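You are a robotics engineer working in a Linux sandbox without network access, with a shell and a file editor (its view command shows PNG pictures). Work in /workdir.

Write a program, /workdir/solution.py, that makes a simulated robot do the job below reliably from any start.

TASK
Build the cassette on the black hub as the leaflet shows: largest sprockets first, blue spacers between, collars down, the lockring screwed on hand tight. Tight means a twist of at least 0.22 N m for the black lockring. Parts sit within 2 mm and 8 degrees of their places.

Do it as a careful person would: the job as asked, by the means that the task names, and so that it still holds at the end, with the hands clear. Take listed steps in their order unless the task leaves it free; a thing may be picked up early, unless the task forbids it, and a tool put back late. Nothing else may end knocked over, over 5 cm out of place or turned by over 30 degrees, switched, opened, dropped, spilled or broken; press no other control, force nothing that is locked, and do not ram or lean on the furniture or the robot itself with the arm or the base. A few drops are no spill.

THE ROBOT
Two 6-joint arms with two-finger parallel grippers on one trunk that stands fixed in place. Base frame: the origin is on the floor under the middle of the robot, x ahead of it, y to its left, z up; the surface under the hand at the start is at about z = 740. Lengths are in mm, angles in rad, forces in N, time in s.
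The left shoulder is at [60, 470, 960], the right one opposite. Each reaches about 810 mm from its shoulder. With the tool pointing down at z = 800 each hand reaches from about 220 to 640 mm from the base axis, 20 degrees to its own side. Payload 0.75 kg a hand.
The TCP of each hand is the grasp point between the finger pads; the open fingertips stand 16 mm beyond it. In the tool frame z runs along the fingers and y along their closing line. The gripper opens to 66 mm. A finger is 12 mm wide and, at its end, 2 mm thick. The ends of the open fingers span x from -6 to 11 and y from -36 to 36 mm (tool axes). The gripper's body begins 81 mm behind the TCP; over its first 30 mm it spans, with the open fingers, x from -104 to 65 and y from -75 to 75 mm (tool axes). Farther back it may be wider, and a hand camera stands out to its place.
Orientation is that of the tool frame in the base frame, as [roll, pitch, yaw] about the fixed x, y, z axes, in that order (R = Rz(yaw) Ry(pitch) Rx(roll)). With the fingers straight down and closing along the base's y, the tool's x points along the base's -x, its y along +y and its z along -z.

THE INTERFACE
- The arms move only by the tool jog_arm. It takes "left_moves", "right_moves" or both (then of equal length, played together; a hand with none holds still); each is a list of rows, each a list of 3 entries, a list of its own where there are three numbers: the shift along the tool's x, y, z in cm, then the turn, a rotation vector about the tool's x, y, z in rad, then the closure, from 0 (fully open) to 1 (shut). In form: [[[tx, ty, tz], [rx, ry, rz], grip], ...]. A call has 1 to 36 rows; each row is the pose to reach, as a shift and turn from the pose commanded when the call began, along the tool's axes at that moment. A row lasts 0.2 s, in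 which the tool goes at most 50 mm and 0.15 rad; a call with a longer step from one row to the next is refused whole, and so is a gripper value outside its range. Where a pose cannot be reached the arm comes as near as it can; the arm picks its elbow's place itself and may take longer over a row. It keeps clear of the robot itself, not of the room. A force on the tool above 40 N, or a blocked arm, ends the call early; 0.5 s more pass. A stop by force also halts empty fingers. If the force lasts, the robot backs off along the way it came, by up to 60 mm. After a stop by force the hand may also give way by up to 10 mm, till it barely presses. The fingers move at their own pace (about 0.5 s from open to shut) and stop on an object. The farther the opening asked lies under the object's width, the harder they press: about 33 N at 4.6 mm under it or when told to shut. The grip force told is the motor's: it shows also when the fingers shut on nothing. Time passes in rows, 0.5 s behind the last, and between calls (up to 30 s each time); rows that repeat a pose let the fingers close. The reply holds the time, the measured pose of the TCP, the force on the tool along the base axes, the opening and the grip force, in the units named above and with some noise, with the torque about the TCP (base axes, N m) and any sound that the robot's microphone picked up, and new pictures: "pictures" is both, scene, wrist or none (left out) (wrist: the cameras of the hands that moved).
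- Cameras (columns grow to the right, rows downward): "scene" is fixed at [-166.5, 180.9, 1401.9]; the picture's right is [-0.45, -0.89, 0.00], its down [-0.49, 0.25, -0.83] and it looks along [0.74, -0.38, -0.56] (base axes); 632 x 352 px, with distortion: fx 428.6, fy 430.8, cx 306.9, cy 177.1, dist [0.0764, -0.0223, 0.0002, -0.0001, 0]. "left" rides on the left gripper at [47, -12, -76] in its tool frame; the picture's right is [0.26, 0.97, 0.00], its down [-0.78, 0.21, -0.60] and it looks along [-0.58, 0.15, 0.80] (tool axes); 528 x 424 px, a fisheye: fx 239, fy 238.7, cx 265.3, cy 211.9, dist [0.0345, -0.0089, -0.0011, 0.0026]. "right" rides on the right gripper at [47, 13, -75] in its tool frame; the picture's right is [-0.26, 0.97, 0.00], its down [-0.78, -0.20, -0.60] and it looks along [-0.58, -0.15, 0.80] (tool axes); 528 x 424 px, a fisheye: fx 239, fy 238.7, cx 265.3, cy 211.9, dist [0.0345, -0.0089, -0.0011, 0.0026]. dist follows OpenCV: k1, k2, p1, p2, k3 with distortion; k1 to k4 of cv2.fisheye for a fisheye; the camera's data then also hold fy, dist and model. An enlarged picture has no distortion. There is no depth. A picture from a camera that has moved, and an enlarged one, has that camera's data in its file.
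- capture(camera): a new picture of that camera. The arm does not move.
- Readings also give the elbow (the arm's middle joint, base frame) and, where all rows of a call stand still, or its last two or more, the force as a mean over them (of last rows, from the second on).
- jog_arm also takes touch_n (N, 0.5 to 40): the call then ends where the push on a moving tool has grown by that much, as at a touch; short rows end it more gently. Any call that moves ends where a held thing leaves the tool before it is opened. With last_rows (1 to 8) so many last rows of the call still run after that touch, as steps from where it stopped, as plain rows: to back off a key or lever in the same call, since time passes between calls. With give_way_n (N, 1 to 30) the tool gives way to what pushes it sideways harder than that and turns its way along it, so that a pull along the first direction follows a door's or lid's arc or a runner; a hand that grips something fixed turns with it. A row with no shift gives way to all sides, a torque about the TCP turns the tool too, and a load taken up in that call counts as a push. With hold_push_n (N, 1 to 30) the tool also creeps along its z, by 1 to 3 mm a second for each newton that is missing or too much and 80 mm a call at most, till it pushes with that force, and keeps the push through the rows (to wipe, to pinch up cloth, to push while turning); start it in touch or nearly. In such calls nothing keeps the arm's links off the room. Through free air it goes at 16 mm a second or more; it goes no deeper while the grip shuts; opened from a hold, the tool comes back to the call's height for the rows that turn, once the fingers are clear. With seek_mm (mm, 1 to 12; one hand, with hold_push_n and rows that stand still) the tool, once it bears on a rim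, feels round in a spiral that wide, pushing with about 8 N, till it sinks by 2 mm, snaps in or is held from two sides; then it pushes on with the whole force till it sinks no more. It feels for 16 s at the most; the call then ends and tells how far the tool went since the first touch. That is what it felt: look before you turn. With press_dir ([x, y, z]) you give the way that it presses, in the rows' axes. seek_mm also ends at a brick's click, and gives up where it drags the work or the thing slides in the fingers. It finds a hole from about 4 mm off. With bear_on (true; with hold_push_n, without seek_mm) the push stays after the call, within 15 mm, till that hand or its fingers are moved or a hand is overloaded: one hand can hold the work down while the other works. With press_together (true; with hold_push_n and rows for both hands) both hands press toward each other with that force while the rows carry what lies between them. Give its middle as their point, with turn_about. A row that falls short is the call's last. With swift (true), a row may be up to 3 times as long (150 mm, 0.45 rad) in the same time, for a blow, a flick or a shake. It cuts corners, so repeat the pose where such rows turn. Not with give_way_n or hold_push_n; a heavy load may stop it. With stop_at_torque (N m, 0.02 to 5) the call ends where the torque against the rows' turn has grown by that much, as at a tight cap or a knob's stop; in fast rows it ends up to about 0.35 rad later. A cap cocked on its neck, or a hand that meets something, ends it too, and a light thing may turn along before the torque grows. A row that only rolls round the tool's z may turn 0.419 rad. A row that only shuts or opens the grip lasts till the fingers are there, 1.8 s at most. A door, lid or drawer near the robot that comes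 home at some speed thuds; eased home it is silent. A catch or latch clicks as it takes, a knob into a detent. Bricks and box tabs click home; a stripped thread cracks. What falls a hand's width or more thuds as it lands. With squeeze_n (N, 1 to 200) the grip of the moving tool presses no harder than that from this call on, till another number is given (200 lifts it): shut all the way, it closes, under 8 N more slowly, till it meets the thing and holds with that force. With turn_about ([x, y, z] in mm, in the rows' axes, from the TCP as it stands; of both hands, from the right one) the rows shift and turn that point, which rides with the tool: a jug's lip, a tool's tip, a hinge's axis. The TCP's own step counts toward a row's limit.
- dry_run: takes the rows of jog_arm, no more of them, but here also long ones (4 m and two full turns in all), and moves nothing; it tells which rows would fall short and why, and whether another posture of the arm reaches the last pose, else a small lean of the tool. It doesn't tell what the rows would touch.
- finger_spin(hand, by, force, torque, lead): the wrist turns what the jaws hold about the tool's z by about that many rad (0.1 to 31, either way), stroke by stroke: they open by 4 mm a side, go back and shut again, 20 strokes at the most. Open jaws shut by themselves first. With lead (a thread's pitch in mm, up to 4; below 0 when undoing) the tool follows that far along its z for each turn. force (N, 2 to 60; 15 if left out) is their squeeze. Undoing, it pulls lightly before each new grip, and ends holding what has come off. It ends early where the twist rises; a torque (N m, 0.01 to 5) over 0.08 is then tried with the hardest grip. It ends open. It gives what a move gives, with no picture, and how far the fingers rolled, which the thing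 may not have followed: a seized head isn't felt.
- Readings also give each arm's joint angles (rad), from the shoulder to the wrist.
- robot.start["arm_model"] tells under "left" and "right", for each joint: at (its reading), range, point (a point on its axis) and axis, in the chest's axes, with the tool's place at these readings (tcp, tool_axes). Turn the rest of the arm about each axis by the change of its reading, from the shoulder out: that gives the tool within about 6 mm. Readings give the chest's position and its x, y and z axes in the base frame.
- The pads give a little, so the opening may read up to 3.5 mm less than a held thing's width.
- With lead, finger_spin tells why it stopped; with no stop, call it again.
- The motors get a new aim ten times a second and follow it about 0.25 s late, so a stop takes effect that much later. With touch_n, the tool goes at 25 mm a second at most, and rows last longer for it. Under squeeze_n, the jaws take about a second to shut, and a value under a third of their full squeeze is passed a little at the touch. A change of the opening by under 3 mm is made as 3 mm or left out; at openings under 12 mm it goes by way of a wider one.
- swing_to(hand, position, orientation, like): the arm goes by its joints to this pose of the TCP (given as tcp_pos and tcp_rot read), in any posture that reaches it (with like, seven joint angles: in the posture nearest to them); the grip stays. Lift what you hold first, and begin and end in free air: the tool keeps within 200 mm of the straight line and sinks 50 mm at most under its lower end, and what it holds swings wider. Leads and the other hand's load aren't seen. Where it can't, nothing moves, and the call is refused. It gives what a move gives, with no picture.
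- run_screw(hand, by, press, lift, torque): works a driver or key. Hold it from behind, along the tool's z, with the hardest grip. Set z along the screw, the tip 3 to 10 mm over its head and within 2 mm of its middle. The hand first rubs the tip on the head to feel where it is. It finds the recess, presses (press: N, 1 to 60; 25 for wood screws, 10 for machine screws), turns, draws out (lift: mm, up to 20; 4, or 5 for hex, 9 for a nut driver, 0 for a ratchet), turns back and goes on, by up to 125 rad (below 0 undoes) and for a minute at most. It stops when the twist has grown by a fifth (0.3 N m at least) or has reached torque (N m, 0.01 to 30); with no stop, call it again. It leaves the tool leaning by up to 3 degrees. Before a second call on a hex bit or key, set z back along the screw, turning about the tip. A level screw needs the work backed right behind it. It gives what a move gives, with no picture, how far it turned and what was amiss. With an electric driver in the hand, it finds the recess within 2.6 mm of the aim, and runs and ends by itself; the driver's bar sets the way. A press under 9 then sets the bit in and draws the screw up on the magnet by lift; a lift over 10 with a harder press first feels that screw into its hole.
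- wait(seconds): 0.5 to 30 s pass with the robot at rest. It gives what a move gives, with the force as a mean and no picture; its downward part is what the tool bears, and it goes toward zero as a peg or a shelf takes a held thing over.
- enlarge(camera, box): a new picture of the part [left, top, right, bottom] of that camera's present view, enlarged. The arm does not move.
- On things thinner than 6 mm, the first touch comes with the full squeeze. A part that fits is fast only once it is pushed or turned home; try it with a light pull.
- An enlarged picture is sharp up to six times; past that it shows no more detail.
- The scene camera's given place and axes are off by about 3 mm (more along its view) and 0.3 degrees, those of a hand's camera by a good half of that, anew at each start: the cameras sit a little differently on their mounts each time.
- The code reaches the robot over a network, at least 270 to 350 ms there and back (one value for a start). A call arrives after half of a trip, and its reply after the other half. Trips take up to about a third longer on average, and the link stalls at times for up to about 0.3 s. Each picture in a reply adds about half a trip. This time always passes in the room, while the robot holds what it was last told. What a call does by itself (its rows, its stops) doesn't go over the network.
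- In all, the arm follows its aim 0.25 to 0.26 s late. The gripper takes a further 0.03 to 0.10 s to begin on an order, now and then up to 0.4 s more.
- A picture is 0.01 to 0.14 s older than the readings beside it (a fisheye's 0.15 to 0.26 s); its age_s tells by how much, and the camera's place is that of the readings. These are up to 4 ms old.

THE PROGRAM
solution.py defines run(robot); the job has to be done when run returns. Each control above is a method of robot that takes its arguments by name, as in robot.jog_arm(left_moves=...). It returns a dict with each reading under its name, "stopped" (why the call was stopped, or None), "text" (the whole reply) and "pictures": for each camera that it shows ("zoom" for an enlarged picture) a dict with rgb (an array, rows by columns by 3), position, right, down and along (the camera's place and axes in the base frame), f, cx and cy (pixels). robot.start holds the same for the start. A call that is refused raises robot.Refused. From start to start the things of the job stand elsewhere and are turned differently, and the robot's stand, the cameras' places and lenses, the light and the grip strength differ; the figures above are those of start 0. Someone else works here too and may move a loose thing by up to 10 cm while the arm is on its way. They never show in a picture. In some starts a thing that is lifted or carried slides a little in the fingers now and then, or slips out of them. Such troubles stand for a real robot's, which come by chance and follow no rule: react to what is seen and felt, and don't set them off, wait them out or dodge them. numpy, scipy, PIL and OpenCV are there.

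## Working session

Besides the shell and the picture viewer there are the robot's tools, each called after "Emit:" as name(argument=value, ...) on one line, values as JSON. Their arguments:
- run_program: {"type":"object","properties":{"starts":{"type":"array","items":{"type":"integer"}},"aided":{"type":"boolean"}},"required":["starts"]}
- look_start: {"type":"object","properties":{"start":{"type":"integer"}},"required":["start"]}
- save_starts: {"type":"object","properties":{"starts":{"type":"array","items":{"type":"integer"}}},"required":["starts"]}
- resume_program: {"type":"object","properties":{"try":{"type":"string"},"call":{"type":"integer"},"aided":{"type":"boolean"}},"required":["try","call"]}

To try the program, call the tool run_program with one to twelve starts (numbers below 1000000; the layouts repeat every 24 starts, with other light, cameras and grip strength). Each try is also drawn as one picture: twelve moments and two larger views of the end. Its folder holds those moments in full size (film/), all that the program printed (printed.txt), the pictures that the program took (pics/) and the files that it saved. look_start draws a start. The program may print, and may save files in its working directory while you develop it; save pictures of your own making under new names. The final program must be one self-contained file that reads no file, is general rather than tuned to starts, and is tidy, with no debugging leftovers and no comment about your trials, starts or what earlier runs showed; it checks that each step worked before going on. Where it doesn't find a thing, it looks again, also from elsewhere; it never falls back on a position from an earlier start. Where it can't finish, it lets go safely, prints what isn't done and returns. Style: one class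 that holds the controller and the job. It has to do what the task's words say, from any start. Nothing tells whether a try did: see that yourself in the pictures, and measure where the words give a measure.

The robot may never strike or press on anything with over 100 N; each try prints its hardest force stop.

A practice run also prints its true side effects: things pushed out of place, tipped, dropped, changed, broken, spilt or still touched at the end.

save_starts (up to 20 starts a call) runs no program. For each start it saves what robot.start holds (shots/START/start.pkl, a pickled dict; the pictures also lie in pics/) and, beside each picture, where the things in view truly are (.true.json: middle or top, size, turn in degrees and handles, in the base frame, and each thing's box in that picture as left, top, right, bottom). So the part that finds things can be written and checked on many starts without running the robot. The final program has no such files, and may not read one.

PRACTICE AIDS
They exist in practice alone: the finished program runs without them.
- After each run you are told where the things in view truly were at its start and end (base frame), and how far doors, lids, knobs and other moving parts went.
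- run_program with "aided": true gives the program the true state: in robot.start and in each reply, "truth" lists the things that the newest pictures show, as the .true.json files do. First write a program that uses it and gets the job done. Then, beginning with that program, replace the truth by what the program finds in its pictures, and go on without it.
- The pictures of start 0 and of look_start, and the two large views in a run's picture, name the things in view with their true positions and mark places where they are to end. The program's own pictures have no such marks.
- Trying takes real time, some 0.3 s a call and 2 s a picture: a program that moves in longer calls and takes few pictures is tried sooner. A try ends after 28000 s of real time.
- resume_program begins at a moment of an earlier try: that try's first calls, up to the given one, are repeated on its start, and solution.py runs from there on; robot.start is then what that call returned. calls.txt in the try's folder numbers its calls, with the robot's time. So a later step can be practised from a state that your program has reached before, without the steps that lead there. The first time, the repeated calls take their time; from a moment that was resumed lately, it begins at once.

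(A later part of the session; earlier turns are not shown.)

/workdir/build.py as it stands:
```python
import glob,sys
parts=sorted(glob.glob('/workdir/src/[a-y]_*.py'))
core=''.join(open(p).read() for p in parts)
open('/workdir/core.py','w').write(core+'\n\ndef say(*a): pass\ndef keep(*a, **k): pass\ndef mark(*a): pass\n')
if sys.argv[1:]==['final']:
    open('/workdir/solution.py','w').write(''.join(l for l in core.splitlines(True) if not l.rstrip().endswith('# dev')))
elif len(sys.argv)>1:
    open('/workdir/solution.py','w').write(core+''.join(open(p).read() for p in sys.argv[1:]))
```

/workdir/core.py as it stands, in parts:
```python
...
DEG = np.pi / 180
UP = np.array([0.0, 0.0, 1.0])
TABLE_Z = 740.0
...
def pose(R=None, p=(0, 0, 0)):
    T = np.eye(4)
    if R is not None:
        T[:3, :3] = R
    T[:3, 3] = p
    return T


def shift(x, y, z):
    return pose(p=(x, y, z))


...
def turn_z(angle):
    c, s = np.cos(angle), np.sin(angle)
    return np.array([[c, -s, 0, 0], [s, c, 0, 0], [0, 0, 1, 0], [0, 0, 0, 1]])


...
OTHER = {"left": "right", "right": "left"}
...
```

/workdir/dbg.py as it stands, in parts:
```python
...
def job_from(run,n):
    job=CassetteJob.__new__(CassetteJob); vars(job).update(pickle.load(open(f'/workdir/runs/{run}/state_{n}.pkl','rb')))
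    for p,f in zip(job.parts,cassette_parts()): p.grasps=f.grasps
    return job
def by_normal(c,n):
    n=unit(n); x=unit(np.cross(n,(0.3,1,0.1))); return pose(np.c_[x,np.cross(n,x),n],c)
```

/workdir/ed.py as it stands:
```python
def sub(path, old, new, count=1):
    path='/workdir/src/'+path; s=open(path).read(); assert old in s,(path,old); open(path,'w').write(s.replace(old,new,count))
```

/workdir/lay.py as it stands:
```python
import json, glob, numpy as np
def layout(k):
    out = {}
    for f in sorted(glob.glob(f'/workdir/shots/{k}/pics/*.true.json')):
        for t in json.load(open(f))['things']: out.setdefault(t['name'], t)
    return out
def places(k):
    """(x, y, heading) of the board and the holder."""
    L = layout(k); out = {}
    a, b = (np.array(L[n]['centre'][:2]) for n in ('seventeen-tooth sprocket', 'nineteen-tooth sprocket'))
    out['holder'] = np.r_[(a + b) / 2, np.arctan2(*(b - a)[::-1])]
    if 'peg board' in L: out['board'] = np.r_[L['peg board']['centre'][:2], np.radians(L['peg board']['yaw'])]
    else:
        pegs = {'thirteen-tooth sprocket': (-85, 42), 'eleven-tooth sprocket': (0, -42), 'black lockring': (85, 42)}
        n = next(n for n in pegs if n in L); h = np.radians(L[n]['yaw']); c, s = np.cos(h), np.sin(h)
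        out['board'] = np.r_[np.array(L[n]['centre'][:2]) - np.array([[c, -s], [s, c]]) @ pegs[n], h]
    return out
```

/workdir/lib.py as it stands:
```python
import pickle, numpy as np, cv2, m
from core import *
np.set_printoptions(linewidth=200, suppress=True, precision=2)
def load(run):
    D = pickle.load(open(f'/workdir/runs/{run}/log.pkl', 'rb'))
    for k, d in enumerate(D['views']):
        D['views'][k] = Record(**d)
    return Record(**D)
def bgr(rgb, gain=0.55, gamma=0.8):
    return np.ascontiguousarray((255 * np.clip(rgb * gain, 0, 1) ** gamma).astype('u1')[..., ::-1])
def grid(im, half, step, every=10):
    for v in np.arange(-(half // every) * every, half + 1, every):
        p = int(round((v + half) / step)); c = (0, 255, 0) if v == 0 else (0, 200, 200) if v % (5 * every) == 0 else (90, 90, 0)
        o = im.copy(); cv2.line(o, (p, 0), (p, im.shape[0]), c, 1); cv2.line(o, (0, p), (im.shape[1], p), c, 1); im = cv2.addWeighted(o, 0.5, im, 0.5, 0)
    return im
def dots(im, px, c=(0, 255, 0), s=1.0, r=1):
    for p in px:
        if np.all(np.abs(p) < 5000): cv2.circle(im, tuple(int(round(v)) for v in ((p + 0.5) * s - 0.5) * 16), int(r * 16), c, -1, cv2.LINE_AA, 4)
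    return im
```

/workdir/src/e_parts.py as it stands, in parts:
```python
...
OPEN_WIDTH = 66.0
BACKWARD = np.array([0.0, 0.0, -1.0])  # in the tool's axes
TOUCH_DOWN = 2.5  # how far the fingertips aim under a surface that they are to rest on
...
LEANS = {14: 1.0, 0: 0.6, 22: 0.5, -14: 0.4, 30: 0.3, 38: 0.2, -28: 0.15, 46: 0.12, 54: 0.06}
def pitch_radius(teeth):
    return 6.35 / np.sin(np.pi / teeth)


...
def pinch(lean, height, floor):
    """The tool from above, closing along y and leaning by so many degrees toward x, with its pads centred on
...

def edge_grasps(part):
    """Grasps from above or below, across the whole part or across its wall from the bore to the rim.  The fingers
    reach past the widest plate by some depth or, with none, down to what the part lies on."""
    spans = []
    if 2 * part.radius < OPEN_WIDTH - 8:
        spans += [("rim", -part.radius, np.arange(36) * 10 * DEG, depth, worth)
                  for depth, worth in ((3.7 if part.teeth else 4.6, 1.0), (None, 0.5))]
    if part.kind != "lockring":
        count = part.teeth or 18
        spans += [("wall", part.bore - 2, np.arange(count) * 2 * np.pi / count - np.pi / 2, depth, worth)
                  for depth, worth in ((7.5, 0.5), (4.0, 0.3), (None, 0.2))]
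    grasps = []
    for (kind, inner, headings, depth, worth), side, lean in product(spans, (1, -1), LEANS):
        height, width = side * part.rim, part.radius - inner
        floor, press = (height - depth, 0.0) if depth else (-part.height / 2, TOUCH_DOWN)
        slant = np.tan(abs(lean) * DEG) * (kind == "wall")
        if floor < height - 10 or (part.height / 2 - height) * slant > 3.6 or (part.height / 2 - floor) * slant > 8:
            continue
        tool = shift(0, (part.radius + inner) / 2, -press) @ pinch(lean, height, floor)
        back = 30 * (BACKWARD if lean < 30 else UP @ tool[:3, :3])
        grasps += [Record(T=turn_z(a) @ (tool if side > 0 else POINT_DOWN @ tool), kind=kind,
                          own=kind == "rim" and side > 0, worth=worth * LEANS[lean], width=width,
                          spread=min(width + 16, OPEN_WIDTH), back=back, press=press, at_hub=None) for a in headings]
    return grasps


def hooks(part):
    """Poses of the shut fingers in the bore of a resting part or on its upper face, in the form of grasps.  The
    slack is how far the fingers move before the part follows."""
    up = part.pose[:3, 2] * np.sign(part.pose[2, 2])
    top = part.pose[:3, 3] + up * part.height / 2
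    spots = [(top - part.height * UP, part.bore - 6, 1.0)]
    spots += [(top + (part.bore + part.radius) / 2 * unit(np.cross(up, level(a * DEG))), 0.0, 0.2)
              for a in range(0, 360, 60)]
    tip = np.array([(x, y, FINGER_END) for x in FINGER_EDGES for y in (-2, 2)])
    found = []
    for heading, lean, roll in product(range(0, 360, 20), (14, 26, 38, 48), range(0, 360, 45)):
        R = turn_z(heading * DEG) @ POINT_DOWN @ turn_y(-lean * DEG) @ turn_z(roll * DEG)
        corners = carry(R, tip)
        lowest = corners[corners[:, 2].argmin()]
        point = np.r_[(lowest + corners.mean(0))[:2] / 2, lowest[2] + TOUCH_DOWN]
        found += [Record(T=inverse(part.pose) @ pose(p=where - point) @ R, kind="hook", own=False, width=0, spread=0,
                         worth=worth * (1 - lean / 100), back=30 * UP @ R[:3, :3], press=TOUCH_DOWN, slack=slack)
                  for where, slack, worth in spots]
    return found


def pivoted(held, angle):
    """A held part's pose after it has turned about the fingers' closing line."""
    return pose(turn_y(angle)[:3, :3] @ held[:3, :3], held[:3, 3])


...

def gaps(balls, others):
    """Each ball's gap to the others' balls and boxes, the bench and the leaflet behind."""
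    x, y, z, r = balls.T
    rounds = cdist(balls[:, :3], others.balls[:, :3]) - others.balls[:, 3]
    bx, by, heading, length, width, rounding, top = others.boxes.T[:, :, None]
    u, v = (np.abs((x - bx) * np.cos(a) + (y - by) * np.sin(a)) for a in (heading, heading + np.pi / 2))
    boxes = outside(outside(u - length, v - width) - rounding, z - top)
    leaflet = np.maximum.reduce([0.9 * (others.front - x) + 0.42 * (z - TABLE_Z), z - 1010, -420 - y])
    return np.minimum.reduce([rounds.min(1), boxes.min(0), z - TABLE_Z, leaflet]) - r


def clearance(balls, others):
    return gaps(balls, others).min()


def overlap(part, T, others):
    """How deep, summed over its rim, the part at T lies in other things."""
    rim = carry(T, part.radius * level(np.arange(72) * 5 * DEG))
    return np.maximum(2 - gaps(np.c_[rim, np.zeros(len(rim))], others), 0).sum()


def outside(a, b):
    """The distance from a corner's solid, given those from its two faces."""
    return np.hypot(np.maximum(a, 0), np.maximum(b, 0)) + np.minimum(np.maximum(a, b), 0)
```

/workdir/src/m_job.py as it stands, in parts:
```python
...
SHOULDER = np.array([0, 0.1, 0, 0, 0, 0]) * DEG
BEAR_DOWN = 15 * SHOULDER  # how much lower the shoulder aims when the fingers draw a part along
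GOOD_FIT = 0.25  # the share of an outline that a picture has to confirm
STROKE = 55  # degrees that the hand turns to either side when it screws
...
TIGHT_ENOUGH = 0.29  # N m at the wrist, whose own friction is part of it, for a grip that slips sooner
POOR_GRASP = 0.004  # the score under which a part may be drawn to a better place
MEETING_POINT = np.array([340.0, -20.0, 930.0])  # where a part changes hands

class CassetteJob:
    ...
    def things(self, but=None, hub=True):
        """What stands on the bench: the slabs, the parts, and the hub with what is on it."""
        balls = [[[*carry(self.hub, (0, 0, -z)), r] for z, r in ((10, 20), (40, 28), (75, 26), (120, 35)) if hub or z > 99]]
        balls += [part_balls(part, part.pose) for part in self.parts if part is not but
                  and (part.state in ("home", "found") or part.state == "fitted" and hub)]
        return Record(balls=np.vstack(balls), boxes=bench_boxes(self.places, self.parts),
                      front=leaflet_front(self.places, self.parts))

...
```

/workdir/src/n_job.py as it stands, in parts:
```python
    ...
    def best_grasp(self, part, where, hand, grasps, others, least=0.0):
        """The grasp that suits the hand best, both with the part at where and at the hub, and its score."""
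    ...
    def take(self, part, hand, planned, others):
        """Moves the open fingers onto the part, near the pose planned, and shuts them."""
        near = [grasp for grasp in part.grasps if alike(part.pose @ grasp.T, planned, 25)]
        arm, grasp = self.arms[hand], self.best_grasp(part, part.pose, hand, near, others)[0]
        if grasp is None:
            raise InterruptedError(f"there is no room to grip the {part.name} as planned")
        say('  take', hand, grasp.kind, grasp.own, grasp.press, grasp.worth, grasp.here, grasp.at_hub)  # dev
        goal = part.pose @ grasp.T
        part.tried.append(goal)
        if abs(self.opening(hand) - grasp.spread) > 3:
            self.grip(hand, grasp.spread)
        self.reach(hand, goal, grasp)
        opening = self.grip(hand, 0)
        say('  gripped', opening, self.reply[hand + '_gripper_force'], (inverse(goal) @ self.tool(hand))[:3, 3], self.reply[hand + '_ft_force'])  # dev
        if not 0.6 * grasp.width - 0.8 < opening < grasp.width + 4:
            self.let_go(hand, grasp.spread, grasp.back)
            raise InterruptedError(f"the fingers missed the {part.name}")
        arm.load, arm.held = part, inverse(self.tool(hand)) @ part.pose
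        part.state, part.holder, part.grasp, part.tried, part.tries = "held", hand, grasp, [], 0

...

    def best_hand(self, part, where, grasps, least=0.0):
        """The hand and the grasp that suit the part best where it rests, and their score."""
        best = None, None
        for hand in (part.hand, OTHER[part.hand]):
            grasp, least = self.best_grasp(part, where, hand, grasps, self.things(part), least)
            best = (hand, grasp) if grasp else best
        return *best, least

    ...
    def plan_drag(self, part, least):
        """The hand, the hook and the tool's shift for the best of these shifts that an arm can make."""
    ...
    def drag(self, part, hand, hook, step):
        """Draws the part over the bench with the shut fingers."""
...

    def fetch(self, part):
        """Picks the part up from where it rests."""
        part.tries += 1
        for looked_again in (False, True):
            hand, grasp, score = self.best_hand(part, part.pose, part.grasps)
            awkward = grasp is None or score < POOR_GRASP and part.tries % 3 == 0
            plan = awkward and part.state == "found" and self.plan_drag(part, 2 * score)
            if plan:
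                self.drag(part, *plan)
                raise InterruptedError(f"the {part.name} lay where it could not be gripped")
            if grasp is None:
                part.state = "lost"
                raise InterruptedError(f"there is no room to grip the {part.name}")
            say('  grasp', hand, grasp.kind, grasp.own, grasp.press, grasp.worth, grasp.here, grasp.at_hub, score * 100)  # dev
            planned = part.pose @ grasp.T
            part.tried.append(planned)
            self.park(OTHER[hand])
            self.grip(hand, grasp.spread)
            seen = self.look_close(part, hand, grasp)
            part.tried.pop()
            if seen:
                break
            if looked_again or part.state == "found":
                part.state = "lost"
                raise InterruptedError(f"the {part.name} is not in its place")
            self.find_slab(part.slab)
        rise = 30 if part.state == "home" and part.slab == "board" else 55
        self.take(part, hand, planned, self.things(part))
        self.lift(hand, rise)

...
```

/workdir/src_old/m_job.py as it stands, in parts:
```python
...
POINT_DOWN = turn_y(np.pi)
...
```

```bash
cd /workdir && rm -rf src_v8 && cp -r src src_v8 && cat ed.py && python3 - <<'EOF'
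import re
from ed import sub
def cut(fn, start, end):
    s=open('/workdir/src/'+fn).read()
    a=s.index(start); b=s.index(end,a)
    open('/workdir/src/'+fn,'w').write(s[:a]+s[b:])
cut('e_parts.py','def hooks(part):','def pivoted(')
cut('e_parts.py','def overlap(','def outside(')
sub('e_parts.py','''def gaps(balls, others):
    """Each ball's gap to the others' balls and boxes, the bench and the leaflet behind."""''','''def clearance(balls, others):
    """The least gap from these balls to the others' balls and boxes, the bench and the leaflet behind."""''')
sub('e_parts.py','''    return np.minimum.reduce([rounds.min(1), boxes.min(0), z - TABLE_Z, leaflet]) - r


def clearance(balls, others):
    return gaps(balls, others).min()
''','''    return (np.minimum.reduce([rounds.min(1), boxes.min(0), z - TABLE_Z, leaflet]) - r).min()
''')
cut('e_parts.py','def edge_grasps(part):','def pivoted(')
sub('e_parts.py','def pivoted(','''def edge_grasps(part):
    """Grasps from above or below, across the whole part or across its wall from the bore to the rim.  The fingers
    reach past the plate that they grip by some depth or, with none, down to what the part lies on."""
    spans = []
    for side in (1, -1):
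        if 2 * part.radius < OPEN_WIDTH - 8:
            spans += [("rim", side, -part.radius, part.radius, side * part.rim, 36, depth, worth)
                      for depth, worth in ((3.7 if part.teeth else 4.6, 1.0), (None, 0.5))]
        if part.kind != "lockring":
            spans += [("wall", side, part.bore - 2, part.radius, side * part.rim, part.teeth or 18, depth, worth)
                      for depth, worth in ((7.5, 0.5), (4.0, 0.3), (None, 0.2))]
    if part.teeth == 30:
        spans += [("wall", 1, part.bore - 2, pitch_radius(24) + 1.4, -part.rim, 24, 2.6, 0.1)]
    grasps = []
    for (kind, side, inner, outer, height, count, depth, worth), lean in product(spans, LEANS):
        floor, press = (height - depth, 0.0) if depth else (-part.height / 2, TOUCH_DOWN)
        slant = np.tan(abs(lean) * DEG) * (kind == "wall")
        if floor < height - 10 or (part.height / 2 - height) * slant > 3.6 or (part.height / 2 - floor) * slant > 8:
            continue
        tool = shift(0, (outer + inner) / 2, -press) @ pinch(lean, height, floor)
        back = 30 * (BACKWARD if lean < 30 else UP @ tool[:3, :3])
        grasps += [Record(T=turn_z(a) @ (tool if side > 0 else POINT_DOWN @ tool), kind=kind,
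                          own=kind == "rim" and side > 0, worth=worth * LEANS[lean], width=outer - inner,
                          spread=min(outer - inner + 16, OPEN_WIDTH), back=back, press=press, at_hub=None)
                   for a in np.arange(count) * 2 * np.pi / count - np.pi / 2]
    return grasps


def pivoted(''')
cut('m_job.py','BEAR_DOWN =','GOOD_FIT =')
cut('m_job.py','POOR_GRASP =','MEETING_POINT =')
cut('n_job.py','    def best_hand(','    def fetch(')
sub('n_job.py','''        part.tries += 1
        for looked_again in (False, True):
            hand, grasp, score = self.best_hand(part, part.pose, part.grasps)
            awkward = grasp is None or score < POOR_GRASP and part.tries % 3 == 0
            plan = awkward and part.state == "found" and self.plan_drag(part, 2 * score)
            if plan:
                self.drag(part, *plan)
                raise InterruptedError(f"the {part.name} lay where it could not be gripped")
            if grasp is None:
''','''        for looked_again in (False, True):
            hand, grasp = self.best_hand(part)
            if grasp is None:
''')
sub('n_job.py',"grasp.here, grasp.at_hub, score * 100)","grasp.here, grasp.at_hub)")
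sub('n_job.py','    def fetch(','''    def best_hand(self, part):
        """The hand and the grasp that suit the part best where it rests."""
        best, least = (None, None), 0.0
        for hand in (part.hand, OTHER[part.hand]):
            grasp, least = self.best_grasp(part, part.pose, hand, part.grasps, self.things(part), least)
            best = (hand, grasp) if grasp else best
        return best

    def fetch(''')
EOF
python3 build.py && cat t_why.py | head -50; cat dbg.py; cat src/z_dev.py; cat fake.py
```

```text
def sub(path, old, new, count=1):
    path='/workdir/src/'+path; s=open(path).read(); assert old in s,(path,old); open(path,'w').write(s.replace(old,new,count))
from dbg import *
def why(j,p,hand,n=8):
    others=j.things(p); rows=[]
    for g in p.grasps:
        T=p.pose@g.T
        q=true_joints(hand,T,j.errors[hand])
        if joint_margin(q)<0: continue
        gp=gaps(np.delete(arm_balls(hand,q,j.errors[hand],g.spread),FINGER_TIPS,0),others)
        tips=clearance(finger_points(T@shift(0,0,-2.2*g.press),(g.width,g.spread)),others)
        rows.append((min(joint_margin(q)*100-15,gp.min(),tips),joint_margin(q),gp.min(),gp.argmin(),tips,j.ease(hand,T@shift(0,0,-g.back),others,g.spread),g.worth,*T[:3,2],*q))
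    for r in sorted(rows,reverse=True)[:n]: print(np.array(r))
if __name__=='__main__':
    j=job_from('033_start7',36); p=j.parts[0]; p.state,p.pose,p.tried='found',by_normal((612.5,4.6,744.3),(0,0,-1)),[]
    why(j,p,'left',14); print(); why(j,p,'right')
from lib import *
import sys
def job_from(run,n):
    job=CassetteJob.__new__(CassetteJob); vars(job).update(pickle.load(open(f'/workdir/runs/{run}/state_{n}.pkl','rb')))
    for p,f in zip(job.parts,cassette_parts()): p.grasps=f.grasps
    return job
def by_normal(c,n):
    n=unit(n); x=unit(np.cross(n,(0.3,1,0.1))); return pose(np.c_[x,np.cross(n,x),n],c)


import pickle, traceback, time
np.set_printoptions(linewidth=200, suppress=True, precision=2)
LOG = []
OUT = open('dev.txt', 'w')
def say(*a):
    print(*[round(float(x), 2) if isinstance(x, (float, np.floating)) else x for x in a], file=OUT, flush=True)
class Spy:
    def __init__(self, robot):
        self._r = robot; self.start = robot.start; self.Refused = robot.Refused; self.n = 0
    def __getattr__(self, name):
        def call(**k):
            r = getattr(self._r, name)(**k); self.n += 1
            LOG.append((name, k, {a: b for a, b in r.items() if a not in ('text', 'pictures')}))
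            if r.get('stopped') or any('reach' in a for a in r): say('call', self.n, name, 't', r.get('t'), 'STOP', r.get('stopped'), [(a, r[a]) for a in r if 'reach' in a], r.get('left_tcp_pos'), r.get('right_tcp_pos'))
            if r.get('heard'): say('call', self.n, 'heard', r['heard'])
            return r
        return call
VIEWS = []
T0 = time.time()
def keep(view, tag, part=None, T=None, hub=None):
    d = next((d for d in VIEWS[::-1] if d['id'] == id(view)), None)
    if d is not None and tag == 'spot' and T is None: d['rgb'] = cv2.resize(d['rgb'], None, fx=1/3, fy=1/3, interpolation=cv2.INTER_AREA)
    if d is not None: d.update(tag=tag, part=part and part.name, fit=T, hub=hub, covers=view.covers, guess=None if part is None else part.pose)
def mark(job, name):
    say('##', name, 'call', job.robot.n, 't', job.reply.get('t'), 'real', int(time.time() - T0))
    state = {k: v for k, v in vars(job).items() if k != 'robot' and not callable(v)}
    state['reply'] = {k: v for k, v in job.reply.items() if k != 'pictures'}
    state['arms'] = {h: Record(**vars(a)) for h, a in job.arms.items()}
    for a in state['arms'].values():
        if hasattr(a, 'lens'): a.lens = Record(**{**vars(a.lens), 'rgb': np.zeros(a.lens.rgb.shape, bool)[..., :1], 'free': None, 'maps': None})
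    pickle.dump(state, open('state_%d.pkl' % job.robot.n, 'wb'))
def dev(job_steps, resume=None):
    def run(robot):
        if resume:
            job = CassetteJob.__new__(CassetteJob); vars(job).update(pickle.load(open('/workdir/runs/%s/state_%d.pkl' % resume, 'rb')))
            job.robot = Spy(robot); job.robot.n = resume[1]
        else:
            job = CassetteJob(Spy(robot))
        def placed(v, _f=job.placed):
            v = _f(v); d = {k: x for k, x in vars(v).items() if k not in ('free', 'maps')}; d['rgb'] = np.clip(v.rgb * v.balance + 0.5, 0, 255).astype('u1'); d['call'] = job.robot.n
            d['tools'] = {h: job.tool(h) for h in SIDE}; d['open'] = {h: job.reply[h + '_opening'] for h in SIDE}; d['id'] = id(v)
            VIEWS.append(d); return v
        job.placed = placed
        try:
            job_steps(job)
        except Exception:
            print(traceback.format_exc()[-1500:]); say('CRASH', traceback.format_exc()[-1500:])
        say('## end call', job.robot.n, 't', job.reply.get('t'), 'real', int(time.time() - T0))
        pickle.dump(dict(log=LOG, views=VIEWS, errors=job.errors, places=job.places, hub=job.hub), open('log.pkl', 'wb'))
    return run
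run = dev(CassetteJob.build)
"""Kinematic stand-in robot for planning checks."""
import core, sys, time, numpy as np, pickle
from core import *
from lay import layout, places
np.set_printoptions(linewidth=200, suppress=True, precision=2)
LOGS=[]
def say(*a): LOGS.append(' '.join(str(round(float(x),2)) if isinstance(x,(float,np.floating)) else str(x) for x in a))
core.say=say; core.deeper=lambda view,T,steps:[T]
class Fake(CassetteJob):
    def __init__(s,k):
        st=pickle.load(open(f'/workdir/shots/{k}/start.pkl','rb'))
        CassetteJob.__init__(s,Record(start=st)); L=layout(k); s.reply=dict(st); s.rows=0; s.worst=[]; s.carry=0
        for n,t in (('board','peg board'),('holder','sprocket holder')):
            s.put_slab(n,places(k)[n])
        s.places['foot']=np.array([510,-105,-np.pi/2]); s.hub=slab_pose(s.places['foot'])@shift(0,0,HUB_HEIGHT)
        for h in SIDE: s.arms[h].q=s.arms[h].aim=s.park_joints(h)
    def follow(s,hand,path,rest=True):
        for q in path: assert joint_margin(q)>0.02,(hand,q/DEG)
        a=s.arms[hand]
        if a.load: s.carry+=np.linalg.norm(np.diff([forward(hand,q)[:3,3] for q in [a.q]+path],axis=0),axis=1).sum()
        a.q=path[-1]; s.rows+=len(path)+6; s.check_loads()
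    def settle(s,hand,goal,point,sideways,heights,lift=0,tries=12): s.arms[hand].q=s.joints(hand,shift(0,0,lift)@goal)
    def rest(s,hand): pass
    def best_grasp(s,*a):
        g,sc=CassetteJob.best_grasp(s,*a)
        if g: s.w=g.width-0.3
        return g,sc
    def grip(s,hand,width,squeeze=200):
        s.reply[hand+'_opening']=width if width else s.w; return s.opening(hand)
    def zoom(s,hand,point,radius):
        a=s.arms[hand]; return Record(T=s.tool(hand)@a.mount)
    def see_hub(s,view,covers): return s.hub,0.7
    def press(s,part,depth,shifts): s.arms[part.hand].q=s.joints(part.hand,s.over_hub(part,max(-4,part.bottom)))
    def height_over_seat(s,part): return 0
    def tighten(s,ring):
        for a in (-STROKE,0,STROKE): say('  ring margin',joint_margin(s.joints('right',s.round_lockring(ring,a))))
core.find_part=lambda view,part,guesses,*a:(guesses[0],0.6)
if __name__=='__main__':
  for k in map(int,sys.argv[1:]):
    j=Fake(k); t0=time.time(); print('== layout',k,j.places['holder'],j.places['board'])
    for p in j.parts:
        LOGS.clear(); c=j.carry
        try: j.mount(p)
        except Exception as e: print('   FAIL',repr(e)); p.state='fitted'; j.arms[p.hand].load=None
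        print('  ',p.name.ljust(18),'carry',int(j.carry-c),'|'.join(l.strip() for l in LOGS if any(w in l for w in('grasp','lacks','meeting','margin'))))
    print('   rows',j.rows,'cpu',round(time.time()-t0))
```

```bash
cd /workdir && ls runs/034_start7 | head -20 && cat > t_cov.py <<'EOF'
from dbg import *
import glob,time
f=sorted(glob.glob('runs/034_start7/state_*.pkl'),key=lambda s:int(s.split('_')[-1][:-4]))[0]
j=job_from('034_start7',int(f.split('_')[-1][:-4])); p=j.parts[0]
for c in ((617,-28,745.3),(600,-100,745.3),(620,-150,745.3),(590,20,745.3),(440,-100,745.3)):
  for n in (1,-1):
    p.state,p.pose,p.tried='found',by_normal(c,(0,0,n)),[]
    t=time.time(); h,g=j.best_hand(p)
    print(c,n,h,g and (g.kind,round(g.worth,3),round(g.width,1),round(g.here,3),(p.pose@g.T)[:3,2]),round(time.time()-t,1))
EOF
python3 t_cov.py; python3 fake.py 0 7 | cut -c1-220
```

```text
calls.txt
dev.txt
film
film.png
log.pkl
pics
printed.txt
solution.py
state_36.pkl
(617, -28, 745.3) 1 None None 0.1
(617, -28, 745.3) -1 right ('wall', 0.036, np.float64(47.9), np.float64(0.001), array([ 0.65,  0.31, -0.69])) 0.1
(600, -100, 745.3) 1 right ('wall', 0.015, np.float64(35.8), np.float64(0.024), array([ 0.25,  0.4 , -0.88])) 0.1
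(600, -100, 745.3) -1 right ('wall', 0.2, np.float64(47.9), np.float64(0.056), array([ 0.24,  0.06, -0.97])) 0.2
(620, -150, 745.3) 1 right ('wall', 0.08, np.float64(47.9), np.float64(0.113), array([ 0.24, -0.04, -0.97])) 0.2
(620, -150, 745.3) -1 right ('wall', 0.2, np.float64(47.9), np.float64(0.151), array([ 0.24, -0.04, -0.97])) 0.2
(590, 20, 745.3) 1 left ('wall', 0.012, np.float64(35.8), np.float64(0.002), array([ 0.34, -0.63, -0.69])) 0.1
(590, 20, 745.3) -1 left ('wall', 0.036, np.float64(47.9), np.float64(0.004), array([ 0.37, -0.61, -0.69])) 0.1
(440, -100, 745.3) 1 right ('wall', 0.2, np.float64(47.9), np.float64(0.643), array([ 0.16,  0.18, -0.97])) 0.3
(440, -100, 745.3) -1 right ('wall', 0.5, np.float64(47.9), np.float64(0.692), array([ 0.12,  0.21, -0.97])) 0.2
== layout 0 [416.5   56.    -1.31] [ 457.   -287.     -1.71]
   sprocket cluster   carry 574 grasp left face True 0.0 1.0 0.49 0.33
   first spacer       carry 399 grasp right rim True 0.0 1.0 0.81 0.77
   21-tooth sprocket  carry 586 grasp left face True 0.0 1.0 0.8 0.33
   second spacer      carry 379 grasp right rim True 0.0 1.0 0.81 0.77
   19-tooth sprocket  carry 586 grasp left face True 0.0 1.0 0.23 0.24
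   third spacer       carry 431 grasp right rim True 0.0 1.0 0.87 0.77
   17-tooth sprocket  carry 515 grasp left face True 0.0 1.0 0.87 0.34
   15-tooth sprocket  carry 486 grasp left face True 0.0 1.0 0.57 0.34
   13-tooth sprocket  carry 419 grasp right rim True 0.0 1.0 0.74 0.73
   11-tooth sprocket  carry 365 grasp right rim True 0.0 1.0 0.87 0.77
   lockring           carry 398 grasp right rim True 0.0 1.0 0.84 0.77|ring margin 0.64|ring margin 0.83|ring margin 0.64
   rows 2245 cpu 9
== layout 7 [502.5   91.    -1.79] [ 513.03 -355.72   -1.5 ]
   sprocket cluster   carry 383 grasp left face True 0.0 1.0 0.59 0.35
   first spacer       carry 374 grasp right rim True 0.0 1.0 0.82 0.77
   21-tooth sprocket  carry 532 grasp left face True 0.0 1.0 0.5 0.35
   second spacer      carry 394 grasp right rim True 0.0 1.0 0.72 0.77
   19-tooth sprocket  carry 354 grasp left face True 0.0 1.0 0.57 0.35
   third spacer       carry 467 grasp right rim True 0.0 1.0 0.87 0.77
   17-tooth sprocket  carry 552 grasp left face True 0.0 1.0 0.64 0.34
   15-tooth sprocket  carry 469 grasp left face True 0.0 1.0 0.7 0.34
   13-tooth sprocket  carry 319 grasp right rim True 0.0 1.0 0.73 0.75
   11-tooth sprocket  carry 379 grasp right rim True 0.0 1.0 0.83 0.77
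   lockring           carry 444 grasp right rim True 0.0 1.0 0.77 0.77|ring margin 0.64|ring margin 0.83|ring margin 0.64
   rows 2260 cpu 8
```

```bash
cd /workdir && ls runs | sed 's/.*start//' | sort -n | uniq | tr '\n' ' '; python3 build.py src/z_dev.py; tail -3 solution.py; cat dv.py; df -h /workdir | tail -1; du -sh runs
```

```text
0 1 2 3 4 5 6 7 8 9 10 11 12 13 16 21         pickle.dump(dict(log=LOG, views=VIEWS, errors=job.errors, places=job.places, hub=job.hub), open('log.pkl', 'wb'))
    return run
run = dev(CassetteJob.build)
import sys,re
lines=open(f'/workdir/runs/{sys.argv[1]}/dev.txt').read().split('\n')
skip=sys.argv[2].split(',') if len(sys.argv)>2 else ['settled','pressed','off ','held','lowered','spot','survey','brought']
n=0
for l in lines:
    s=l.strip()
    if s.startswith('spot'): n+=1
    if s.startswith('spot') and float(s.split()[-1])>0.28 or not any(s.startswith(k) or s.startswith('## '+k) for k in skip):
        print((f'({n}) ' if n else '')+re.sub(r' +',' ',l)[:200]); n=0
/dev/vda        252G  7.6G   74G  10% /
6.1G	runs
```

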